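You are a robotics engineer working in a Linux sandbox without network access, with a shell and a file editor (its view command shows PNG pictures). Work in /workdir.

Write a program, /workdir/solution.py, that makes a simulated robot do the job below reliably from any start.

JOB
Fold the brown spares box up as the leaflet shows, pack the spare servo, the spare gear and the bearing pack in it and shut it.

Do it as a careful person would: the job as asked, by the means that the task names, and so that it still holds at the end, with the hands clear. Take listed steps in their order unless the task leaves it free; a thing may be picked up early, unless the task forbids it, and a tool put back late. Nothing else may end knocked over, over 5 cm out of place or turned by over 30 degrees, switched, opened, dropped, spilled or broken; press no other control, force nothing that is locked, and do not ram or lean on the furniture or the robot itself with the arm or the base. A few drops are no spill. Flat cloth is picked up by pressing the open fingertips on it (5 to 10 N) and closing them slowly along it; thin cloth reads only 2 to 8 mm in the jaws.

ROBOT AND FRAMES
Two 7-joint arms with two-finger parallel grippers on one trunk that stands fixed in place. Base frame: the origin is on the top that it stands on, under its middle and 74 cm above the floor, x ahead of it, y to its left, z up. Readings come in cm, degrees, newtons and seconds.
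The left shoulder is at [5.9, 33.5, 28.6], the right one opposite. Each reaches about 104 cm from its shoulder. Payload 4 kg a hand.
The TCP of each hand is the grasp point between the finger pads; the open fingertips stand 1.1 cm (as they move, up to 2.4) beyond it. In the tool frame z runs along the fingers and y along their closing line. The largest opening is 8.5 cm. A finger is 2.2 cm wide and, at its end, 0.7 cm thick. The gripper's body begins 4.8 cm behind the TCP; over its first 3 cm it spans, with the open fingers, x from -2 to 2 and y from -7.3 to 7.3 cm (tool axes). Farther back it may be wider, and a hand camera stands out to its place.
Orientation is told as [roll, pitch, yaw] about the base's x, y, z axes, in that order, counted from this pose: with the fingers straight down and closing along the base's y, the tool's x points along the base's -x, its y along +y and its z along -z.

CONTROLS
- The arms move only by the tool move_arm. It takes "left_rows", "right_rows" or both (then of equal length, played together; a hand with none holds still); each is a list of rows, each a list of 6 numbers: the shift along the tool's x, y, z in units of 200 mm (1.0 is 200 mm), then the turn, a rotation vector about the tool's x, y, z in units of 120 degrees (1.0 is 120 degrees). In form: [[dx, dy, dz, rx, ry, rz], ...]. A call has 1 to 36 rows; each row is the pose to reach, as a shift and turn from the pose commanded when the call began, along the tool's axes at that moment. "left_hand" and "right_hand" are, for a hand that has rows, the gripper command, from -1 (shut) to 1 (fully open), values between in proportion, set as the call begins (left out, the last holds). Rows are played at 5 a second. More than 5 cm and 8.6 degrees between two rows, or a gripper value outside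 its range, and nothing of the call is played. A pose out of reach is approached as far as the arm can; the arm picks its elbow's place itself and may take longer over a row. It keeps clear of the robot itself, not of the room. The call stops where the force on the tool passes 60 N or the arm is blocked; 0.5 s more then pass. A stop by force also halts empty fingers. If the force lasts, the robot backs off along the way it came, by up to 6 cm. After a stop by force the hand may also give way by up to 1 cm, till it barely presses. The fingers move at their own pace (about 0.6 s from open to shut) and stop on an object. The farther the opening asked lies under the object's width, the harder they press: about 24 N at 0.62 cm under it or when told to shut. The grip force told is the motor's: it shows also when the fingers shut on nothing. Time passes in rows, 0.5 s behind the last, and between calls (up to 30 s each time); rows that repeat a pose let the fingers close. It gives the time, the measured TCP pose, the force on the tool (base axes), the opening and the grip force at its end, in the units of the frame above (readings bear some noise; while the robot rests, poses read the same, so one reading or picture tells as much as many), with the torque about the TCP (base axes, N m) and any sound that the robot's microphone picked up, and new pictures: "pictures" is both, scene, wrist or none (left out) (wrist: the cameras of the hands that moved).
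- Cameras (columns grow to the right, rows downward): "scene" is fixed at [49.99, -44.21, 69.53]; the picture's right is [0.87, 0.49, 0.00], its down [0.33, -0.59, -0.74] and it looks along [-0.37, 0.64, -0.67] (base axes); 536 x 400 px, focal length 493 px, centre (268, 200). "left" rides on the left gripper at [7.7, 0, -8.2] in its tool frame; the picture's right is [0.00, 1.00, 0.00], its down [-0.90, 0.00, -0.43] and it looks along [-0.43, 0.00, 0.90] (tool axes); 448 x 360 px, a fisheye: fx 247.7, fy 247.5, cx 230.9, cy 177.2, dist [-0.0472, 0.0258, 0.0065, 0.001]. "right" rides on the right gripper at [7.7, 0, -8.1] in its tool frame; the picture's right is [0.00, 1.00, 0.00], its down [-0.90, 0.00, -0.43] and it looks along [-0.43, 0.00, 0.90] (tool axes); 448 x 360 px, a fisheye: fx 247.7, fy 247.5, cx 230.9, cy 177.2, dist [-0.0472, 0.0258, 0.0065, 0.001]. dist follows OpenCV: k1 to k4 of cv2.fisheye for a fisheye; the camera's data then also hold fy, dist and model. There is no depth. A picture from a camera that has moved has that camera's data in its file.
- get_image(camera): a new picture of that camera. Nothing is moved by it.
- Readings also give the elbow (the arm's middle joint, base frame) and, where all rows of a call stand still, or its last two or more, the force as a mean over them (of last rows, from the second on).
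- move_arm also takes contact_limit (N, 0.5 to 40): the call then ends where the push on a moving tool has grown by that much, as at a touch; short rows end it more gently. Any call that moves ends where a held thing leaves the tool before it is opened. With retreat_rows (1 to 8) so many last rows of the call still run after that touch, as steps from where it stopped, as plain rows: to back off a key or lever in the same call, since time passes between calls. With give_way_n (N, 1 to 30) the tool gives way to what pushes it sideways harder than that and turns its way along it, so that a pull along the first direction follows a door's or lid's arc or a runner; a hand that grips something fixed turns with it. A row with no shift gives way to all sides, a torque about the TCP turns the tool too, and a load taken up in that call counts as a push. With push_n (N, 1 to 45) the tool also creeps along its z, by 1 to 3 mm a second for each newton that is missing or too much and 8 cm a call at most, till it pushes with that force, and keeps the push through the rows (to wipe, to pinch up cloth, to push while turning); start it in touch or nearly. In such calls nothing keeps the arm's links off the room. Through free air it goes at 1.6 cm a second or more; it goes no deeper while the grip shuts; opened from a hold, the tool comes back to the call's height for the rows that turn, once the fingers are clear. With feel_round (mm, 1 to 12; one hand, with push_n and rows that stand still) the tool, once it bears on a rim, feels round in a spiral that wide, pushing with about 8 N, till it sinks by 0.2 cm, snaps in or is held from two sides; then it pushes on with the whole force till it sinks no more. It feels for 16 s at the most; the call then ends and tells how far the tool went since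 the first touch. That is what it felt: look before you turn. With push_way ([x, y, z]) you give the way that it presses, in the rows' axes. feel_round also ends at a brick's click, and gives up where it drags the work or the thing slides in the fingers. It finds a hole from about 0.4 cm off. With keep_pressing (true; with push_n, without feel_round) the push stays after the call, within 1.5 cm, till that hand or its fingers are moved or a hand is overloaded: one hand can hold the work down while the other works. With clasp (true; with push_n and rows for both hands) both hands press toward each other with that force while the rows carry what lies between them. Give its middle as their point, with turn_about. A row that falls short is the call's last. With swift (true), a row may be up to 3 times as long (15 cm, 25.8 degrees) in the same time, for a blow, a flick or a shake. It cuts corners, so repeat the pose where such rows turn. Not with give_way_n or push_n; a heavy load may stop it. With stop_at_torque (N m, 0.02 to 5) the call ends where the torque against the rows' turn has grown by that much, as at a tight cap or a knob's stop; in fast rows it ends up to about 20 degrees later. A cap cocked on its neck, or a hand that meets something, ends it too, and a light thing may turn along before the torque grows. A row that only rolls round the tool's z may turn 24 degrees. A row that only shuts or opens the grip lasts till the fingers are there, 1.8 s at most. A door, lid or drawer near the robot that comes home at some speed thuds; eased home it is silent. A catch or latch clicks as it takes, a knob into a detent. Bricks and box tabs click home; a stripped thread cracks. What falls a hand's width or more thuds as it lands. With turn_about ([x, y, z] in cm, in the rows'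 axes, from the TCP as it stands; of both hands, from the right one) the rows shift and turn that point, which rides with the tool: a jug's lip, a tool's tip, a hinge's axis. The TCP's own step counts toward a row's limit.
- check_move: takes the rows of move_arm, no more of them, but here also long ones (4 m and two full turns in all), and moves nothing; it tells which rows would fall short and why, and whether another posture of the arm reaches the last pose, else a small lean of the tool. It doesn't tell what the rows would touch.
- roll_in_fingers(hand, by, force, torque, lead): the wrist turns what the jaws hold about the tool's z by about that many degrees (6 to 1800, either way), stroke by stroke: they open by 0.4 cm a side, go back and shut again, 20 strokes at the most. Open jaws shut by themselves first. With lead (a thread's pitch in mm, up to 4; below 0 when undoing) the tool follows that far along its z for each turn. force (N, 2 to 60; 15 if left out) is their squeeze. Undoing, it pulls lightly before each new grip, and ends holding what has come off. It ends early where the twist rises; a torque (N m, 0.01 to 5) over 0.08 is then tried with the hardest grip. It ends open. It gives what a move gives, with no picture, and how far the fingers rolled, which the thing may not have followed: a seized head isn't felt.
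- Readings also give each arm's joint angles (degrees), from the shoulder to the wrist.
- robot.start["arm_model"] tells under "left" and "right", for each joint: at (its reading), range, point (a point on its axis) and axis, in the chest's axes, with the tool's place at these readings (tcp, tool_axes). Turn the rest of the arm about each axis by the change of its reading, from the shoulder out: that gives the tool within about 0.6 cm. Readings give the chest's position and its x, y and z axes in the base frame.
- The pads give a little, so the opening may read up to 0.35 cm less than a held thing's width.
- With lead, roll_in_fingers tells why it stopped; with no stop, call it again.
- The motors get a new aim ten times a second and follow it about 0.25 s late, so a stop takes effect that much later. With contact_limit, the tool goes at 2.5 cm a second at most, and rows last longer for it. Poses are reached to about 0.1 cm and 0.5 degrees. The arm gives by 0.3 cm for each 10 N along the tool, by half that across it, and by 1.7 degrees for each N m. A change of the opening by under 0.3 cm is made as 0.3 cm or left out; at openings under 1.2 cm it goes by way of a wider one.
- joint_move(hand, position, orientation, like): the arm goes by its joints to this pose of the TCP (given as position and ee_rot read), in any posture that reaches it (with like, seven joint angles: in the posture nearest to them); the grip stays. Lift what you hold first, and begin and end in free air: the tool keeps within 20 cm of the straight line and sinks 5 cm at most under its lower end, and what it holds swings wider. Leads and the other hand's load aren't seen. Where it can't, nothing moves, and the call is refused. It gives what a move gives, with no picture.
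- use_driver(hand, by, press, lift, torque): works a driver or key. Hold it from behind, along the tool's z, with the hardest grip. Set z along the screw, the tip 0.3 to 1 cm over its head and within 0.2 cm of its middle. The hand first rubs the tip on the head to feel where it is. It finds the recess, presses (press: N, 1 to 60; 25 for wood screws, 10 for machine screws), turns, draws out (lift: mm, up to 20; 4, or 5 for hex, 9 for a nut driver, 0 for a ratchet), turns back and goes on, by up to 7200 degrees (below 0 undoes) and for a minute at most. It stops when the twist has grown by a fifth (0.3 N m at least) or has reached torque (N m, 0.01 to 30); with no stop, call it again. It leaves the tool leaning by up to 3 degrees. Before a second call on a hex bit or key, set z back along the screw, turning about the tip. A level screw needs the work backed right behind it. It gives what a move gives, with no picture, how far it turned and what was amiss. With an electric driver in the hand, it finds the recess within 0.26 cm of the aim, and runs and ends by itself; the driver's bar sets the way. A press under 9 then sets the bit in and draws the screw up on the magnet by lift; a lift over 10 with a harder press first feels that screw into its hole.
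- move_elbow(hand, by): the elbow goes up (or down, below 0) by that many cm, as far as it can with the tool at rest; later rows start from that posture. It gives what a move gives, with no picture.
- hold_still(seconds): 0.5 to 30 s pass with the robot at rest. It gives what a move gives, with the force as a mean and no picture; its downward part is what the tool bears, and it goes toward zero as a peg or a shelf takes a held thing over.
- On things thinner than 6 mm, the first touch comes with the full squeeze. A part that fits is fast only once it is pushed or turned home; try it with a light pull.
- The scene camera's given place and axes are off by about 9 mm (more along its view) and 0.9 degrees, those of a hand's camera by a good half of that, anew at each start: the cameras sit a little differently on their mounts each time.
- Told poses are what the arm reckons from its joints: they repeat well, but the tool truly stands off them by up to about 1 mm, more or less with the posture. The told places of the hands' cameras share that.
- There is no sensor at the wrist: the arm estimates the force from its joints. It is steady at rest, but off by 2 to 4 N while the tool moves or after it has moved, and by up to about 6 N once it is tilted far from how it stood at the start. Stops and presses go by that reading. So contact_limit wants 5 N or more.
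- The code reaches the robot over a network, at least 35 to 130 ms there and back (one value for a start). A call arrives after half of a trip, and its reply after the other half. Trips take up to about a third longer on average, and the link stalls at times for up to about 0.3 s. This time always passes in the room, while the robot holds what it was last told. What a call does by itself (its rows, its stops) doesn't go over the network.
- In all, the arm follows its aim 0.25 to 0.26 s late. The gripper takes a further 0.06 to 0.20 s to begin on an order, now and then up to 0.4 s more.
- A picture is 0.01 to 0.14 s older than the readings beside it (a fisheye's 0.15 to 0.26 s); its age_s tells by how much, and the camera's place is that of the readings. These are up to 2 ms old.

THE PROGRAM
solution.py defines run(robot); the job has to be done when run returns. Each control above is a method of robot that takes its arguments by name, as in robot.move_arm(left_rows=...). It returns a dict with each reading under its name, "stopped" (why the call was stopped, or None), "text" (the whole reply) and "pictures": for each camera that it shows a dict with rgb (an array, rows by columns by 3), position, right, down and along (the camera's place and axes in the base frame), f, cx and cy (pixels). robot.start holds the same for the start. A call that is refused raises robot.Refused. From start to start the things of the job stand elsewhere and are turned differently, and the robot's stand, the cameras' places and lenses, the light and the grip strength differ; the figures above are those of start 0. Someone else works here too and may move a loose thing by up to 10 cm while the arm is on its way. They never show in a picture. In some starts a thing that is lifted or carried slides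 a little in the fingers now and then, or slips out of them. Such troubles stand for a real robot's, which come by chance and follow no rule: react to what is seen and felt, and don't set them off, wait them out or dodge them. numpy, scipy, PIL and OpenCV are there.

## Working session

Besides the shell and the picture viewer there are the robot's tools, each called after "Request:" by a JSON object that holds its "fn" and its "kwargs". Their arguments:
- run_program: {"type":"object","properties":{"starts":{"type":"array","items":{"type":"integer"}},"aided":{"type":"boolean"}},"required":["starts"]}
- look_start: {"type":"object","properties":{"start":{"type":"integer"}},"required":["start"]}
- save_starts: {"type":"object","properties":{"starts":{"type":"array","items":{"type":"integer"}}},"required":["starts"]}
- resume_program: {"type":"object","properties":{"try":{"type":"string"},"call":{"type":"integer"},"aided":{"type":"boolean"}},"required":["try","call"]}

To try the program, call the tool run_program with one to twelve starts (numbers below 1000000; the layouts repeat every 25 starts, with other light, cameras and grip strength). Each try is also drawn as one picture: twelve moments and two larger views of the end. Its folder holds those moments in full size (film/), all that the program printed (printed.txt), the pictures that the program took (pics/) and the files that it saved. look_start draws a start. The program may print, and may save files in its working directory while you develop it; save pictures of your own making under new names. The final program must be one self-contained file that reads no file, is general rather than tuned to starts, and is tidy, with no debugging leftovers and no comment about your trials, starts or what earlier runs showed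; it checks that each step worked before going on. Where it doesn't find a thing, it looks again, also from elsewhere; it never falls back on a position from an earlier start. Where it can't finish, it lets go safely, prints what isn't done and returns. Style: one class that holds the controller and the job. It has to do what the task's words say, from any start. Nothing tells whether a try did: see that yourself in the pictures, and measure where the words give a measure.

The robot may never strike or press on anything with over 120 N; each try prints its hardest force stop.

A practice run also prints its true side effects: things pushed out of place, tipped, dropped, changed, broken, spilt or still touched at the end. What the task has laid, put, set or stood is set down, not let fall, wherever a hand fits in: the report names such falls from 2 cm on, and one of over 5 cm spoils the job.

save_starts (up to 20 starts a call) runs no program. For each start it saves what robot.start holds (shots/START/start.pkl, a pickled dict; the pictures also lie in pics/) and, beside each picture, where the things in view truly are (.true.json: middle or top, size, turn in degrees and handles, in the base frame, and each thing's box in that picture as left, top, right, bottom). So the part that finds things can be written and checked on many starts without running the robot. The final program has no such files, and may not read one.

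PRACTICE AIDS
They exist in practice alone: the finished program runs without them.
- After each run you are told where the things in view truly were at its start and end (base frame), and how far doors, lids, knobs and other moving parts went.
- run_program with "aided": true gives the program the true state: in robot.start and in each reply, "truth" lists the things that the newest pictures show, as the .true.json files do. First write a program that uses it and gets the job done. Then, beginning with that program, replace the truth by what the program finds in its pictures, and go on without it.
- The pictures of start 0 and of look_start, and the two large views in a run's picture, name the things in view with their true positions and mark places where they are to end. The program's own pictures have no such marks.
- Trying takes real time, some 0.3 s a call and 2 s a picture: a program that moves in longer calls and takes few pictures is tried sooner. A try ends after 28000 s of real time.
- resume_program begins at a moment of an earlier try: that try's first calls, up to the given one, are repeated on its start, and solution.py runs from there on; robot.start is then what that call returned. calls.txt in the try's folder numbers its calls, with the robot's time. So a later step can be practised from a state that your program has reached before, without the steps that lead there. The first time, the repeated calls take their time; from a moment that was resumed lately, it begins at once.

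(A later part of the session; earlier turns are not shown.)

Request:
{"fn": "run_program", "kwargs": {"starts": [6011,6023,6014,6016,6000,6003,6007,6001,6006,6020,6018,6002], "aided": true}}

```text
start 6011: the program ran to its end; ended at 1616 s after 904 calls; force stops 0; side effects: none; picture: runs/126_start6011/film.png
truly, at the start (base frame, cm): brown spares box middle [8.7, 15.9, 0.2], turned -171.0 degrees; spare servo middle [32.0, 42.5, 1.0], turned 50.0 degrees; brown spares box inside top [8.7, 15.7, 0.3], turned -171.0 degrees; spare gear middle [22.0, 40.2, 1.0], turned 1.0 degrees; bearing pack middle [13.0, -21.7, 1.1], turned 163.0 degrees; box leaflet middle [43.5, 1.6, 13.3], turned -103.0 degrees; brown spares box left back ear middle [22.1, 7.8, 0.2], turned to 0.0 degrees (shut 90.0, open 0.0); brown spares box left lid wing middle [22.7, -2.1, 0.2], turned to 0.0 degrees (shut 90.0, open 0.0); brown spares box left side middle [20.6, 17.7, 0.2], turned to 0.0 degrees (shut 90.0, open 0.0); brown spares box back wall middle [10.2, 5.9, 0.2], turned to -0.0 degrees (shut 90.0, open 0.0); brown spares box lid middle [11.7, -3.5, 0.2], turned to 0.0 degrees (shut 90.0, open 0.0); brown spares box left front ear middle [19.0, 27.8, 0.2], turned to -0.0 degrees (shut 90.0, open 0.0); brown spares box lid flap middle [13.1, -12.5, 0.2], turned to 0.0 degrees (shut 90.0, open 0.0)
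truly, at the end (base frame, cm): brown spares box middle [26.9, 31.2, 0.2], turned -21.0 degrees; brown spares box inside top [27.0, 31.4, 0.3], turned -21.0 degrees; box leaflet middle [43.5, 1.6, 13.3], turned -103.0 degrees
truly, parts that move: brown spares box left back ear turns from 90 (shut) to 0 (open) degrees: 0 at the start, -10.3 to 158.5 on the way, 89.4 at the end; brown spares box left lid wing turns from 90 (shut) to 0 (open) degrees: 0 at the start, 0 to 157.2 on the way, 93.4 at the end; brown spares box left side turns from 90 (shut) to 0 (open) degrees: 0 at the start, 0 to 139.5 on the way, 89.6 at the end; brown spares box back wall turns from 90 (shut) to 0 (open) degrees: -0 at the start, -0.4 to 90.6 on the way, 87.5 at the end; brown spares box lid turns from 90 (shut) to 0 (open) degrees: 0 at the start, -0.5 to 94.8 on the way, 94.8 at the end; brown spares box left front ear turns from 90 (shut) to 0 (open) degrees: -0 at the start, -10.3 to 159.4 on the way, 89.6 at the end; brown spares box lid flap turns from 90 (shut) to 0 (open) degrees: 0 at the start, 0 to 100.9 on the way, 84.8 at the end; brown spares box inner wall turns from 90 (shut) to 0 (open) degrees: 0 at the start, 0 to 125.1 on the way, 92.4 at the end
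FINISHED

start 6023: the program ran to its end; ended at 1524 s after 864 calls; force stops 0; side effects: none; picture: runs/126_start6023/film.png
truly, at the start (base frame, cm): brown spares box middle [10.7, 16.8, 0.2], turned -165.0 degrees; spare servo middle [17.4, 42.6, 1.0], turned 40.0 degrees; brown spares box inside top [10.8, 16.7, 0.3], turned -165.0 degrees; spare gear middle [15.3, 54.2, 1.0], turned 120.0 degrees; bearing pack middle [25.0, -17.1, 1.1], turned 173.0 degrees; box leaflet middle [41.9, 5.5, 13.3], turned -88.0 degrees; brown spares box left lid wing middle [26.7, 0.6, 0.2], turned to 0.0 degrees (shut 90.0, open 0.0); brown spares box left back ear middle [25.0, 10.4, 0.2], turned to 0.0 degrees (shut 90.0, open 0.0); brown spares box left side middle [22.4, 20.0, 0.2], turned to 0.0 degrees (shut 90.0, open 0.0); brown spares box lid middle [15.9, -2.1, 0.2], turned to 0.0 degrees (shut 90.0, open 0.0); brown spares box back wall middle [13.4, 7.1, 0.2], turned to -0.0 degrees (shut 90.0, open 0.0); brown spares box lid flap middle [18.4, -10.9, 0.2], turned to 0.0 degrees (shut 90.0, open 0.0); brown spares box left front ear middle [19.6, 29.9, 0.2], turned to -0.0 degrees (shut 90.0, open 0.0); brown spares box right lid wing middle [5.4, -5.3, 0.2], turned to 0.0 degrees (shut 90.0, open 0.0); brown spares box front wall middle [8.0, 26.5, 0.2], turned to -0.0 degrees (shut 90.0, open 0.0); brown spares box right back ear middle [1.8, 4.0, 0.2], turned to 0.0 degrees (shut 90.0, open 0.0)
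truly, at the end (base frame, cm): box leaflet middle [41.9, 5.5, 13.3], turned -88.0 degrees
truly, parts that move: brown spares box left lid wing turns from 90 (shut) to 0 (open) degrees: 0 at the start, -18.1 to 0.5 on the way, -14.6 at the end; brown spares box left back ear turns from 90 (shut) to 0 (open) degrees: 0 at the start, -13.7 to 157.5 on the way, 93.2 at the end; brown spares box left side turns from 90 (shut) to 0 (open) degrees: 0 at the start, 0 to 141.1 on the way, 88.8 at the end; brown spares box lid turns from 90 (shut) to 0 (open) degrees: 0 at the start, -0.7 to 92.7 on the way, 91.1 at the end; brown spares box back wall turns from 90 (shut) to 0 (open) degrees: -0 at the start, -0.1 to 90.6 on the way, 87.2 at the end; brown spares box lid flap turns from 90 (shut) to 0 (open) degrees: 0 at the start, 0 to 98.5 on the way, 88.3 at the end; brown spares box left front ear turns from 90 (shut) to 0 (open) degrees: -0 at the start, -13.8 to 158.4 on the way, 89.6 at the end; brown spares box right lid wing turns from 90 (shut) to 0 (open) degrees: 0 at the start, 0 to 158 on the way, 92.1 at the end
FINISHED

start 6014: the program ran to its end; ended at 1327 s after 750 calls; force stops 0; side effects: none; picture: runs/126_start6014/film.png
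truly, at the start (base frame, cm): brown spares box middle [26.5, 35.7, 0.2], turned 123.0 degrees; spare servo middle [47.8, 50.7, 1.0], turned 21.0 degrees; brown spares box inside top [26.4, 35.6, 0.3], turned 123.0 degrees; spare gear middle [25.0, 57.5, 1.0], turned -45.0 degrees; bearing pack middle [3.2, -9.8, 1.1], turned 153.0 degrees; box leaflet middle [31.8, 1.8, 13.3], turned -149.0 degrees; brown spares box inner wall middle [39.6, 44.1, 0.2], turned to 0.0 degrees (shut 90.0, open 0.0); brown spares box wall top middle [37.3, 42.6, 0.2], turned to -0.0 degrees (shut 90.0, open 0.0); brown spares box front wall middle [35.0, 41.1, 0.2], turned to -0.0 degrees (shut 90.0, open 0.0); brown spares box right front ear middle [28.7, 51.4, 0.2], turned to -0.0 degrees (shut 90.0, open 0.0); brown spares box left front ear middle [41.7, 31.1, 0.2], turned to -0.0 degrees (shut 90.0, open 0.0); brown spares box left back ear middle [24.6, 20.2, 0.2], turned to 0.0 degrees (shut 90.0, open 0.0); brown spares box left side middle [33.0, 25.6, 0.2], turned to 0.0 degrees (shut 90.0, open 0.0); brown spares box right side middle [20.0, 45.9, 0.2], turned to 0.0 degrees (shut 90.0, open 0.0); brown spares box left lid wing middle [15.7, 15.7, 0.2], turned to 0.0 degrees (shut 90.0, open 0.0); brown spares box back wall middle [18.1, 30.3, 0.2], turned to -0.0 degrees (shut 90.0, open 0.0)
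truly, at the end (base frame, cm): brown spares box middle [29.8, 33.2, 0.2], turned 2.0 degrees; brown spares box inside top [29.8, 33.3, 0.3], turned 2.0 degrees; box leaflet middle [31.8, 1.8, 13.3], turned -149.0 degrees
truly, parts that move: brown spares box inner wall turns from 90 (shut) to 0 (open) degrees: 0 at the start, 0 to 125 on the way, 92.5 at the end; brown spares box wall top turns from 90 (shut) to 0 (open) degrees: -0 at the start, -2.1 to 90.3 on the way, 86.7 at the end; brown spares box front wall turns from 90 (shut) to 0 (open) degrees: -0 at the start, -0.8 to 91.5 on the way, 89.4 at the end; brown spares box right front ear turns from 90 (shut) to 0 (open) degrees: -0 at the start, -9.3 to 154 on the way, 89.6 at the end; brown spares box left front ear turns from 90 (shut) to 0 (open) degrees: -0 at the start, -13.9 to 158.2 on the way, 89.6 at the end; brown spares box left back ear turns from 90 (shut) to 0 (open) degrees: 0 at the start, -13.9 to 154.8 on the way, 89.5 at the end; brown spares box left side turns from 90 (shut) to 0 (open) degrees: 0 at the start, 0 to 141.2 on the way, 89.6 at the end; brown spares box right side turns from 90 (shut) to 0 (open) degrees: 0 at the start, 0 to 139 on the way, 89.6 at the end
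FINISHED

start 6016: the program ran to its end; ended at 1381 s after 793 calls; force stops 0; side effects: none; picture: runs/126_start6016/film.png
truly, at the start (base frame, cm): brown spares box middle [27.2, 38.5, 0.2], turned 151.0 degrees; spare servo middle [31.5, 63.1, 1.0], turned 170.0 degrees; brown spares box inside top [27.1, 38.4, 0.3], turned 151.0 degrees; spare gear middle [46.9, 57.7, 1.0], turned -30.0 degrees; bearing pack middle [12.6, 7.8, 1.1], turned 143.0 degrees; box leaflet middle [31.6, -3.4, 13.3], turned -150.0 degrees; brown spares box inner wall middle [34.8, 52.0, 0.2], turned to 0.0 degrees (shut 90.0, open 0.0); brown spares box wall top middle [33.5, 49.7, 0.2], turned to -0.0 degrees (shut 90.0, open 0.0); brown spares box front wall middle [32.1, 47.3, 0.2], turned to -0.0 degrees (shut 90.0, open 0.0); brown spares box left front ear middle [42.7, 41.6, 0.2], turned to -0.0 degrees (shut 90.0, open 0.0); brown spares box right front ear middle [21.7, 53.3, 0.2], turned to -0.0 degrees (shut 90.0, open 0.0); brown spares box left lid wing middle [27.1, 15.7, 0.2], turned to 0.0 degrees (shut 90.0, open 0.0); brown spares box left side middle [37.7, 32.6, 0.2], turned to 0.0 degrees (shut 90.0, open 0.0); brown spares box left back ear middle [32.8, 23.9, 0.2], turned to 0.0 degrees (shut 90.0, open 0.0); brown spares box right side middle [16.7, 44.4, 0.2], turned to 0.0 degrees (shut 90.0, open 0.0); brown spares box lid flap middle [13.2, 13.4, 0.2], turned to 0.0 degrees (shut 90.0, open 0.0)
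truly, at the end (base frame, cm): brown spares box inside top [27.4, 24.1, 0.3], turned -29.0 degrees; box leaflet middle [31.6, -3.4, 13.3], turned -150.0 degrees; brown spares box wall top middle [23.8, 17.5, 5.0], turned to 85.1 degrees (shut 90.0, open 0.0); brown spares box front wall middle [23.6, 17.3, 2.6], turned to 89.5 degrees (shut 90.0, open 0.0); brown spares box inner wall middle [23.9, 17.9, 2.7], turned to 94.8 degrees (shut 90.0, open 0.0); brown spares box lid flap middle [24.2, 18.2, 2.4], turned to 84.0 degrees (shut 90.0, open 0.0); brown spares box right side middle [35.8, 19.3, 2.6], turned to 89.6 degrees (shut 90.0, open 0.0); brown spares box right lid wing middle [35.5, 20.0, 2.8], turned to 93.9 degrees (shut 90.0, open 0.0); brown spares box lid middle [27.7, 24.6, 4.7], turned to 94.7 degrees (shut 90.0, open 0.0)
truly, parts that move: brown spares box inner wall turns from 90 (shut) to 0 (open) degrees: 0 at the start, 0 to 126 on the way, 94.8 at the end; brown spares box wall top turns from 90 (shut) to 0 (open) degrees: -0 at the start, -2.1 to 89.7 on the way, 85.1 at the end; brown spares box front wall turns from 90 (shut) to 0 (open) degrees: -0 at the start, -0 to 92.1 on the way, 89.5 at the end; brown spares box left front ear turns from 90 (shut) to 0 (open) degrees: -0 at the start, -6.5 to 157.5 on the way, 89.6 at the end; brown spares box right front ear turns from 90 (shut) to 0 (open) degrees: -0 at the start, -8.8 to 158.3 on the way, 89.6 at the end; brown spares box left lid wing turns from 90 (shut) to 0 (open) degrees: 0 at the start, 0 to 158 on the way, 93.8 at the end; brown spares box left side turns from 90 (shut) to 0 (open) degrees: 0 at the start, 0 to 138.1 on the way, 89.6 at the end; brown spares box left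 back ear turns from 90 (shut) to 0 (open) degrees: 0 at the start, -6.5 to 154.6 on the way, 89.4 at the end
FINISHED

start 6000: the program ran to its end; ended at 1503 s after 836 calls; force stops 0; side effects: none; picture: runs/126_start6000/film.png
truly, at the start (base frame, cm): brown spares box middle [15.9, 13.5, 0.2], turned 9.0 degrees; spare servo middle [16.8, -14.1, 1.0], turned -32.0 degrees; brown spares box inside top [15.9, 13.7, 0.3], turned 9.0 degrees; spare gear middle [4.2, -11.8, 1.0], turned -132.0 degrees; bearing pack middle [17.8, 60.9, 1.1], turned -113.0 degrees; brown spares box right front ear middle [29.4, 5.3, 0.2], turned to -0.0 degrees (shut 90.0, open 0.0); brown spares box right side middle [27.8, 15.4, 0.2], turned to 0.0 degrees (shut 90.0, open 0.0); brown spares box right lid wing middle [23.7, 34.9, 0.2], turned to 0.0 degrees (shut 90.0, open 0.0); brown spares box wall top middle [17.9, 0.9, 0.2], turned to -0.0 degrees (shut 90.0, open 0.0); brown spares box inner wall middle [18.3, -1.8, 0.2], turned to 0.0 degrees (shut 90.0, open 0.0); brown spares box front wall middle [17.5, 3.6, 0.2], turned to -0.0 degrees (shut 90.0, open 0.0); brown spares box right back ear middle [26.3, 25.3, 0.2], turned to 0.0 degrees (shut 90.0, open 0.0); brown spares box lid flap middle [11.5, 41.9, 0.2], turned to 0.0 degrees (shut 90.0, open 0.0); brown spares box back wall middle [14.3, 23.5, 0.2], turned to -0.0 degrees (shut 90.0, open 0.0)
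truly, at the end (base frame, cm): 
truly, parts that move: brown spares box right front ear turns from 90 (shut) to 0 (open) degrees: -0 at the start, -14.2 to 159 on the way, 89.6 at the end; brown spares box right side turns from 90 (shut) to 0 (open) degrees: 0 at the start, 0 to 141.3 on the way, 89.9 at the end; brown spares box right lid wing turns from 90 (shut) to 0 (open) degrees: 0 at the start, 0 to 162.5 on the way, 96.6 at the end; brown spares box wall top turns from 90 (shut) to 0 (open) degrees: -0 at the start, -1.5 to 89.9 on the way, 85.1 at the end; brown spares box inner wall turns from 90 (shut) to 0 (open) degrees: 0 at the start, 0 to 125.4 on the way, 94.5 at the end; brown spares box front wall turns from 90 (shut) to 0 (open) degrees: -0 at the start, -0 to 91.3 on the way, 89.4 at the end; brown spares box right back ear turns from 90 (shut) to 0 (open) degrees: 0 at the start, -14.1 to 156.8 on the way, 89.4 at the end; brown spares box lid flap turns from 90 (shut) to 0 (open) degrees: 0 at the start, 0 to 94.8 on the way, 84 at the end
FINISHED

start 6003: the program ran to its end; ended at 1510 s after 836 calls; force stops 0; side effects: none; picture: runs/126_start6003/film.png
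truly, at the start (base frame, cm): brown spares box middle [16.5, 6.3, 0.2], turned -8.0 degrees; spare servo middle [6.4, -21.7, 1.0], turned -10.0 degrees; brown spares box inside top [16.6, 6.5, 0.3], turned -8.0 degrees; spare gear middle [18.0, -19.4, 1.0], turned -59.0 degrees; bearing pack middle [18.7, 55.1, 1.1], turned -132.0 degrees; brown spares box right side middle [28.5, 4.6, 0.2], turned to 0.0 degrees (shut 90.0, open 0.0); brown spares box right front ear middle [27.0, -5.5, 0.2], turned to -0.0 degrees (shut 90.0, open 0.0); brown spares box right lid wing middle [30.2, 24.5, 0.2], turned to 0.0 degrees (shut 90.0, open 0.0); brown spares box right back ear middle [29.8, 14.5, 0.2], turned to 0.0 degrees (shut 90.0, open 0.0); brown spares box lid flap middle [20.5, 34.7, 0.2], turned to 0.0 degrees (shut 90.0, open 0.0); brown spares box front wall middle [15.1, -3.7, 0.2], turned to -0.0 degrees (shut 90.0, open 0.0); brown spares box wall top middle [14.7, -6.4, 0.2], turned to -0.0 degrees (shut 90.0, open 0.0); brown spares box inner wall middle [14.4, -9.1, 0.2], turned to 0.0 degrees (shut 90.0, open 0.0); brown spares box back wall middle [17.9, 16.3, 0.2], turned to -0.0 degrees (shut 90.0, open 0.0); brown spares box lid middle [19.3, 25.7, 0.2], turned to 0.0 degrees (shut 90.0, open 0.0)
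truly, at the end (base frame, cm): 
truly, parts that move: brown spares box right side turns from 90 (shut) to 0 (open) degrees: 0 at the start, 0 to 139.6 on the way, 89.7 at the end; brown spares box right front ear turns from 90 (shut) to 0 (open) degrees: -0 at the start, -10.6 to 158.9 on the way, 89.6 at the end; brown spares box right lid wing turns from 90 (shut) to 0 (open) degrees: 0 at the start, 0 to 161.2 on the way, 95.7 at the end; brown spares box right back ear turns from 90 (shut) to 0 (open) degrees: 0 at the start, -10.6 to 159.9 on the way, 89.4 at the end; brown spares box lid flap turns from 90 (shut) to 0 (open) degrees: 0 at the start, 0 to 96 on the way, 84 at the end; brown spares box front wall turns from 90 (shut) to 0 (open) degrees: -0 at the start, -0 to 91.5 on the way, 89.5 at the end; brown spares box wall top turns from 90 (shut) to 0 (open) degrees: -0 at the start, -1.9 to 90.3 on the way, 85.5 at the end; brown spares box inner wall turns from 90 (shut) to 0 (open) degrees: 0 at the start, 0 to 125.5 on the way, 94.4 at the end
FINISHED

start 6007: the program ran to its end; ended at 1618 s after 972 calls; force stops 0; side effects: none; picture: runs/126_start6007/film.png
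truly, at the start (base frame, cm): brown spares box middle [13.7, 17.5, 0.2], turned -6.0 degrees; spare servo middle [26.9, -15.2, 1.0], turned -175.0 degrees; brown spares box inside top [13.7, 17.7, 0.3], turned -6.0 degrees; spare gear middle [12.2, -15.5, 1.0], turned -3.0 degrees; bearing pack middle [19.7, 57.5, 1.1], turned -43.0 degrees; brown spares box right side middle [25.7, 16.1, 0.2], turned to 0.0 degrees (shut 90.0, open 0.0); brown spares box right front ear middle [24.5, 6.0, 0.2], turned to -0.0 degrees (shut 90.0, open 0.0); brown spares box right back ear middle [26.8, 26.1, 0.2], turned to 0.0 degrees (shut 90.0, open 0.0); brown spares box front wall middle [12.6, 7.5, 0.2], turned to -0.0 degrees (shut 90.0, open 0.0); brown spares box right lid wing middle [26.9, 36.1, 0.2], turned to 0.0 degrees (shut 90.0, open 0.0); brown spares box wall top middle [12.3, 4.8, 0.2], turned to -0.0 degrees (shut 90.0, open 0.0); brown spares box inner wall middle [12.0, 2.1, 0.2], turned to 0.0 degrees (shut 90.0, open 0.0); brown spares box lid flap middle [16.9, 46.0, 0.2], turned to 0.0 degrees (shut 90.0, open 0.0); brown spares box back wall middle [14.8, 27.5, 0.2], turned to -0.0 degrees (shut 90.0, open 0.0)
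truly, at the end (base frame, cm): brown spares box middle [22.7, 38.6, 0.2], turned -172.0 degrees; brown spares box inside top [22.7, 38.5, 0.3], turned -172.0 degrees
truly, parts that move: brown spares box right side turns from 90 (shut) to 0 (open) degrees: 0 at the start, 0 to 139.2 on the way, 89.6 at the end; brown spares box right front ear turns from 90 (shut) to 0 (open) degrees: -0 at the start, -9.8 to 158.7 on the way, 89.6 at the end; brown spares box right back ear turns from 90 (shut) to 0 (open) degrees: 0 at the start, -9.8 to 154.8 on the way, 89.4 at the end; brown spares box front wall turns from 90 (shut) to 0 (open) degrees: -0 at the start, -0.6 to 91.5 on the way, 89.5 at the end; brown spares box right lid wing turns from 90 (shut) to 0 (open) degrees: 0 at the start, 0 to 159.6 on the way, 94.8 at the end; brown spares box wall top turns from 90 (shut) to 0 (open) degrees: -0 at the start, -2.1 to 90.5 on the way, 85.5 at the end; brown spares box inner wall turns from 90 (shut) to 0 (open) degrees: 0 at the start, 0 to 125.4 on the way, 95 at the end; brown spares box lid flap turns from 90 (shut) to 0 (open) degrees: 0 at the start, 0 to 97 on the way, 83.3 at the end
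FINISHED

start 6001: the program ran to its end; ended at 1571 s after 838 calls; force stops 0; side effects: none; picture: runs/126_start6001/film.png
truly, at the start (base frame, cm): brown spares box middle [15.4, -15.1, 0.2], turned 167.0 degrees; spare servo middle [4.7, 15.0, 1.0], turned 163.0 degrees; brown spares box inside top [15.4, -15.2, 0.3], turned 167.0 degrees; spare gear middle [18.8, 12.7, 1.0], turned 46.0 degrees; bearing pack middle [18.5, -58.9, 1.1], turned -152.0 degrees; box leaflet middle [46.6, -17.8, 13.3], turned -85.0 degrees; brown spares box left front ear middle [29.4, -7.7, 0.2], turned to -0.0 degrees (shut 90.0, open 0.0); brown spares box left side middle [27.2, -17.7, 0.2], turned to 0.0 degrees (shut 90.0, open 0.0); brown spares box wall top middle [18.2, -2.6, 0.2], turned to -0.0 degrees (shut 90.0, open 0.0); brown spares box inner wall middle [18.8, 0.1, 0.2], turned to 0.0 degrees (shut 90.0, open 0.0); brown spares box front wall middle [17.6, -5.2, 0.2], turned to -0.0 degrees (shut 90.0, open 0.0); brown spares box left back ear middle [25.0, -27.5, 0.2], turned to 0.0 degrees (shut 90.0, open 0.0); brown spares box left lid wing middle [21.8, -36.9, 0.2], turned to 0.0 degrees (shut 90.0, open 0.0); brown spares box back wall middle [13.2, -24.9, 0.2], turned to -0.0 degrees (shut 90.0, open 0.0)
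truly, at the end (base frame, cm): brown spares box inside top [24.5, 24.2, 0.3], turned -42.0 degrees; box leaflet middle [46.6, -17.8, 13.3], turned -85.0 degrees
truly, parts that move: brown spares box left front ear turns from 90 (shut) to 0 (open) degrees: -0 at the start, -6.8 to 157.8 on the way, 89.6 at the end; brown spares box left side turns from 90 (shut) to 0 (open) degrees: 0 at the start, 0 to 137.8 on the way, 89.6 at the end; brown spares box wall top turns from 90 (shut) to 0 (open) degrees: -0 at the start, -1.8 to 90.4 on the way, 86.5 at the end; brown spares box inner wall turns from 90 (shut) to 0 (open) degrees: 0 at the start, 0 to 125 on the way, 93.5 at the end; brown spares box front wall turns from 90 (shut) to 0 (open) degrees: -0 at the start, -0.2 to 91.4 on the way, 89.5 at the end; brown spares box left back ear turns from 90 (shut) to 0 (open) degrees: 0 at the start, -6.8 to 153.8 on the way, 89.4 at the end; brown spares box left lid wing turns from 90 (shut) to 0 (open) degrees: 0 at the start, 0 to 157.7 on the way, 93.5 at the end; brown spares box back wall turns from 90 (shut) to 0 (open) degrees: -0 at the start, -0.3 to 90.5 on the way, 87.5 at the end
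FINISHED

start 6006: the program ran to its end; ended at 1788 s after 952 calls; force stops 1, the hardest at 60 N; side effects: none; picture: runs/126_start6006/film.png
truly, at the start (base frame, cm): brown spares box middle [8.8, -17.6, 0.2], turned 168.0 degrees; spare servo middle [24.5, 16.8, 1.0], turned 75.0 degrees; brown spares box inside top [8.8, -17.8, 0.3], turned 168.0 degrees; spare gear middle [7.3, 9.0, 1.0], turned -72.0 degrees; bearing pack middle [21.6, -44.3, 1.1], turned -123.0 degrees; box leaflet middle [43.7, -11.5, 13.3], turned -75.0 degrees; brown spares box left front ear middle [22.8, -10.2, 0.2], turned to -0.0 degrees (shut 90.0, open 0.0); brown spares box left side middle [20.6, -20.2, 0.2], turned to 0.0 degrees (shut 90.0, open 0.0)
truly, at the end (base frame, cm): brown spares box middle [24.1, 24.9, 0.2], turned -43.0 degrees; brown spares box inside top [24.2, 25.0, 0.3], turned -43.0 degrees; box leaflet middle [43.7, -11.5, 13.3], turned -75.0 degrees
truly, parts that move: brown spares box left front ear turns from 90 (shut) to 0 (open) degrees: -0 at the start, -13.9 to 157.2 on the way, 89.6 at the end; brown spares box left side turns from 90 (shut) to 0 (open) degrees: 0 at the start, 0 to 141.2 on the way, 89.6 at the end; brown spares box inner wall turns from 90 (shut) to 0 (open) degrees: 0 at the start, 0 to 125.2 on the way, 94.8 at the end; brown spares box wall top turns from 90 (shut) to 0 (open) degrees: -0 at the start, -1.5 to 89.9 on the way, 84.9 at the end; brown spares box front wall turns from 90 (shut) to 0 (open) degrees: -0 at the start, -0 to 91.4 on the way, 89.5 at the end; brown spares box right front ear turns from 90 (shut) to 0 (open) degrees: -0 at the start, -14 to 155.6 on the way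, 89.6 at the end; brown spares box right side turns from 90 (shut) to 0 (open) degrees: 0 at the start, 0 to 141.2 on the way, 90.1 at the end; brown spares box left lid wing turns from 90 (shut) to 0 (open) degrees: 0 at the start, 0 to 155.7 on the way, 92.3 at the end
FINISHED

start 6020: the program ran to its end; ended at 1501 s after 838 calls; force stops 0; side effects: none; picture: runs/126_start6020/film.png
truly, at the start (base frame, cm): brown spares box middle [12.4, -14.9, 0.2], turned 177.0 degrees; spare servo middle [15.3, 21.7, 1.0], turned 127.0 degrees; brown spares box inside top [12.4, -15.1, 0.3], turned 177.0 degrees; spare gear middle [1.0, 9.4, 1.0], turned 35.0 degrees; bearing pack middle [16.9, -56.8, 1.1], turned 1.0 degrees; box leaflet middle [41.6, -22.0, 13.3], turned -103.0 degrees; brown spares box left lid wing middle [22.3, -35.5, 0.2], turned to 0.0 degrees (shut 90.0, open 0.0); brown spares box left front ear middle [25.1, -5.4, 0.2], turned to -0.0 degrees (shut 90.0, open 0.0); brown spares box lid flap middle [10.8, -43.6, 0.2], turned to 0.0 degrees (shut 90.0, open 0.0); brown spares box left back ear middle [23.9, -25.6, 0.2], turned to 0.0 degrees (shut 90.0, open 0.0); brown spares box left side middle [24.5, -15.6, 0.2], turned to 0.0 degrees (shut 90.0, open 0.0)
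truly, at the end (base frame, cm): brown spares box inside top [31.9, 32.8, 0.3], turned 177.0 degrees; box leaflet middle [41.6, -22.0, 13.3], turned -103.0 degrees
truly, parts that move: brown spares box left lid wing turns from 90 (shut) to 0 (open) degrees: 0 at the start, 0 to 159.9 on the way, 94.8 at the end; brown spares box left front ear turns from 90 (shut) to 0 (open) degrees: -0 at the start, -7.7 to 155.9 on the way, 89.6 at the end; brown spares box lid flap turns from 90 (shut) to 0 (open) degrees: 0 at the start, 0 to 99.8 on the way, 83.6 at the end; brown spares box left back ear turns from 90 (shut) to 0 (open) degrees: 0 at the start, -7.7 to 156.4 on the way, 89.4 at the end; brown spares box left side turns from 90 (shut) to 0 (open) degrees: 0 at the start, 0 to 138.2 on the way, 89.7 at the end; brown spares box inner wall turns from 90 (shut) to 0 (open) degrees: 0 at the start, 0 to 124.8 on the way, 94 at the end; brown spares box wall top turns from 90 (shut) to 0 (open) degrees: -0 at the start, -0 to 91.1 on the way, 86.2 at the end; brown spares box front wall turns from 90 (shut) to 0 (open) degrees: -0 at the start, -0 to 92.5 on the way, 89.5 at the end
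FINISHED

start 6018: the program ran to its end; ended at 1501 s after 817 calls; force stops 0; side effects: none; picture: runs/126_start6018/film.png
truly, at the start (base frame, cm): brown spares box middle [17.4, -12.8, 0.2], turned 167.0 degrees; spare servo middle [9.2, 10.8, 1.0], turned 89.0 degrees; brown spares box inside top [17.4, -12.9, 0.3], turned 167.0 degrees; spare gear middle [14.6, 21.1, 1.0], turned 44.0 degrees; bearing pack middle [18.1, -49.3, 1.1], turned -10.0 degrees; box leaflet middle [44.4, -25.4, 13.3], turned -98.0 degrees; brown spares box left front ear middle [31.5, -5.5, 0.2], turned to -0.0 degrees (shut 90.0, open 0.0); brown spares box left lid wing middle [23.7, -34.7, 0.2], turned to 0.0 degrees (shut 90.0, open 0.0); brown spares box left side middle [29.2, -15.5, 0.2], turned to 0.0 degrees (shut 90.0, open 0.0); brown spares box left back ear middle [26.9, -25.2, 0.2], turned to 0.0 degrees (shut 90.0, open 0.0); brown spares box lid flap middle [10.9, -40.8, 0.2], turned to 0.0 degrees (shut 90.0, open 0.0); brown spares box lid middle [13.0, -31.9, 0.2], turned to 0.0 degrees (shut 90.0, open 0.0); brown spares box wall top middle [20.3, -0.3, 0.2], turned to -0.0 degrees (shut 90.0, open 0.0); brown spares box inner wall middle [20.9, 2.3, 0.2], turned to 0.0 degrees (shut 90.0, open 0.0); brown spares box front wall middle [19.7, -2.9, 0.2], turned to -0.0 degrees (shut 90.0, open 0.0)
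truly, at the end (base frame, cm): brown spares box middle [35.5, 32.6, 0.2], turned -178.0 degrees; brown spares box inside top [35.5, 32.5, 0.3], turned -178.0 degrees; box leaflet middle [44.4, -25.4, 13.3], turned -98.0 degrees
truly, parts that move: brown spares box left front ear turns from 90 (shut) to 0 (open) degrees: -0 at the start, -8.2 to 157.6 on the way, 89.6 at the end; brown spares box left lid wing turns from 90 (shut) to 0 (open) degrees: 0 at the start, 0 to 158.9 on the way, 94.4 at the end; brown spares box left side turns from 90 (shut) to 0 (open) degrees: 0 at the start, 0 to 138.5 on the way, 89.8 at the end; brown spares box left back ear turns from 90 (shut) to 0 (open) degrees: 0 at the start, -8.2 to 157 on the way, 89.4 at the end; brown spares box lid flap turns from 90 (shut) to 0 (open) degrees: 0 at the start, 0 to 102.3 on the way, 84.3 at the end; brown spares box lid turns from 90 (shut) to 0 (open) degrees: 0 at the start, -0.3 to 95.1 on the way, 95.1 at the end; brown spares box wall top turns from 90 (shut) to 0 (open) degrees: -0 at the start, -0.1 to 90.9 on the way, 87.6 at the end; brown spares box inner wall turns from 90 (shut) to 0 (open) degrees: 0 at the start, 0 to 124.3 on the way, 91.8 at the end
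FINISHED

start 6002: the program ran to its end; ended at 1494 s after 842 calls; force stops 0; side effects: none; picture: runs/126_start6002/film.png
truly, at the start (base frame, cm): brown spares box middle [16.3, 16.0, 0.2], turned 176.0 degrees; spare servo middle [15.5, 42.8, 1.0], turned -163.0 degrees; brown spares box inside top [16.2, 15.9, 0.3], turned 176.0 degrees; spare gear middle [7.9, 56.5, 1.0], turned -140.0 degrees; bearing pack middle [16.5, -24.0, 1.1], turned -45.0 degrees; box leaflet middle [43.7, 15.2, 13.3], turned -103.0 degrees; brown spares box left back ear middle [27.6, 5.3, 0.2], turned to 0.0 degrees (shut 90.0, open 0.0); brown spares box left lid wing middle [26.0, -4.6, 0.2], turned to 0.0 degrees (shut 90.0, open 0.0); brown spares box left side middle [28.3, 15.3, 0.2], turned to 0.0 degrees (shut 90.0, open 0.0); brown spares box back wall middle [15.6, 6.0, 0.2], turned to -0.0 degrees (shut 90.0, open 0.0); brown spares box lid middle [15.0, -3.5, 0.2], turned to 0.0 degrees (shut 90.0, open 0.0); brown spares box left front ear middle [28.9, 25.5, 0.2], turned to -0.0 degrees (shut 90.0, open 0.0); brown spares box lid flap middle [14.4, -12.6, 0.2], turned to 0.0 degrees (shut 90.0, open 0.0); brown spares box front wall middle [16.9, 26.1, 0.2], turned to -0.0 degrees (shut 90.0, open 0.0); brown spares box wall top middle [17.1, 28.8, 0.2], turned to -0.0 degrees (shut 90.0, open 0.0); brown spares box right lid wing middle [4.0, -3.1, 0.2], turned to 0.0 degrees (shut 90.0, open 0.0)
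truly, at the end (base frame, cm): brown spares box inside top [25.4, -26.3, 0.3], turned -139.0 degrees; box leaflet middle [43.7, 17.2, 13.3], turned -103.0 degrees
truly, parts that move: brown spares box left back ear turns from 90 (shut) to 0 (open) degrees: 0 at the start, -14.5 to 150.4 on the way, 89.4 at the end; brown spares box left lid wing turns from 90 (shut) to 0 (open) degrees: 0 at the start, 0 to 157.9 on the way, 93.7 at the end; brown spares box left side turns from 90 (shut) to 0 (open) degrees: 0 at the start, 0 to 141.5 on the way, 89.8 at the end; brown spares box back wall turns from 90 (shut) to 0 (open) degrees: -0 at the start, -0.1 to 90.5 on the way, 87.5 at the end; brown spares box lid turns from 90 (shut) to 0 (open) degrees: 0 at the start, -0.3 to 94.7 on the way, 94.7 at the end; brown spares box left front ear turns from 90 (shut) to 0 (open) degrees: -0 at the start, -14.5 to 156.5 on the way, 89.6 at the end; brown spares box lid flap turns from 90 (shut) to 0 (open) degrees: 0 at the start, 0 to 98.6 on the way, 84.4 at the end; brown spares box front wall turns from 90 (shut) to 0 (open) degrees: -0 at the start, -0.1 to 91.5 on the way, 89.4 at the end
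FINISHED
```

```bash
cd /workdir; ls; ls runs | tail -15; wc -l src/*.py; cat my/mk.sh
```

```text
__pycache__
my
pics
runs
shots
solution.py
src
start0
123_start408
124_start408
125_start408
126_start6000
126_start6001
126_start6002
126_start6003
126_start6006
126_start6007
126_start6011
126_start6014
126_start6016
126_start6018
126_start6020
126_start6023
   320 src/a_geom.py
   341 src/b_moves.py
   481 src/b_vision.py
   324 src/c_ctrl.py
   183 src/d_plan.py
   164 src/e_see.py
   479 src/f_job.py
    26 src/g_end.py
  2318 total
# usage: mk.sh script [run call]
cd /workdir; cat src/*.py my/dev.py > solution.py
python - "$2" "$3" >> solution.py <<'F'
import sys,pickle,glob,zlib,base64
if sys.argv[1]:
    S=pickle.load(open(glob.glob(f'runs/{sys.argv[1]}*/states.pkl')[0],'rb')); n=int(sys.argv[2])
    print('STATE =',(n,base64.b64encode(zlib.compress(S[n]))))
else: print('STATE = None')
F
cat my/$1.py >> solution.py; python -m py_compile solution.py
```

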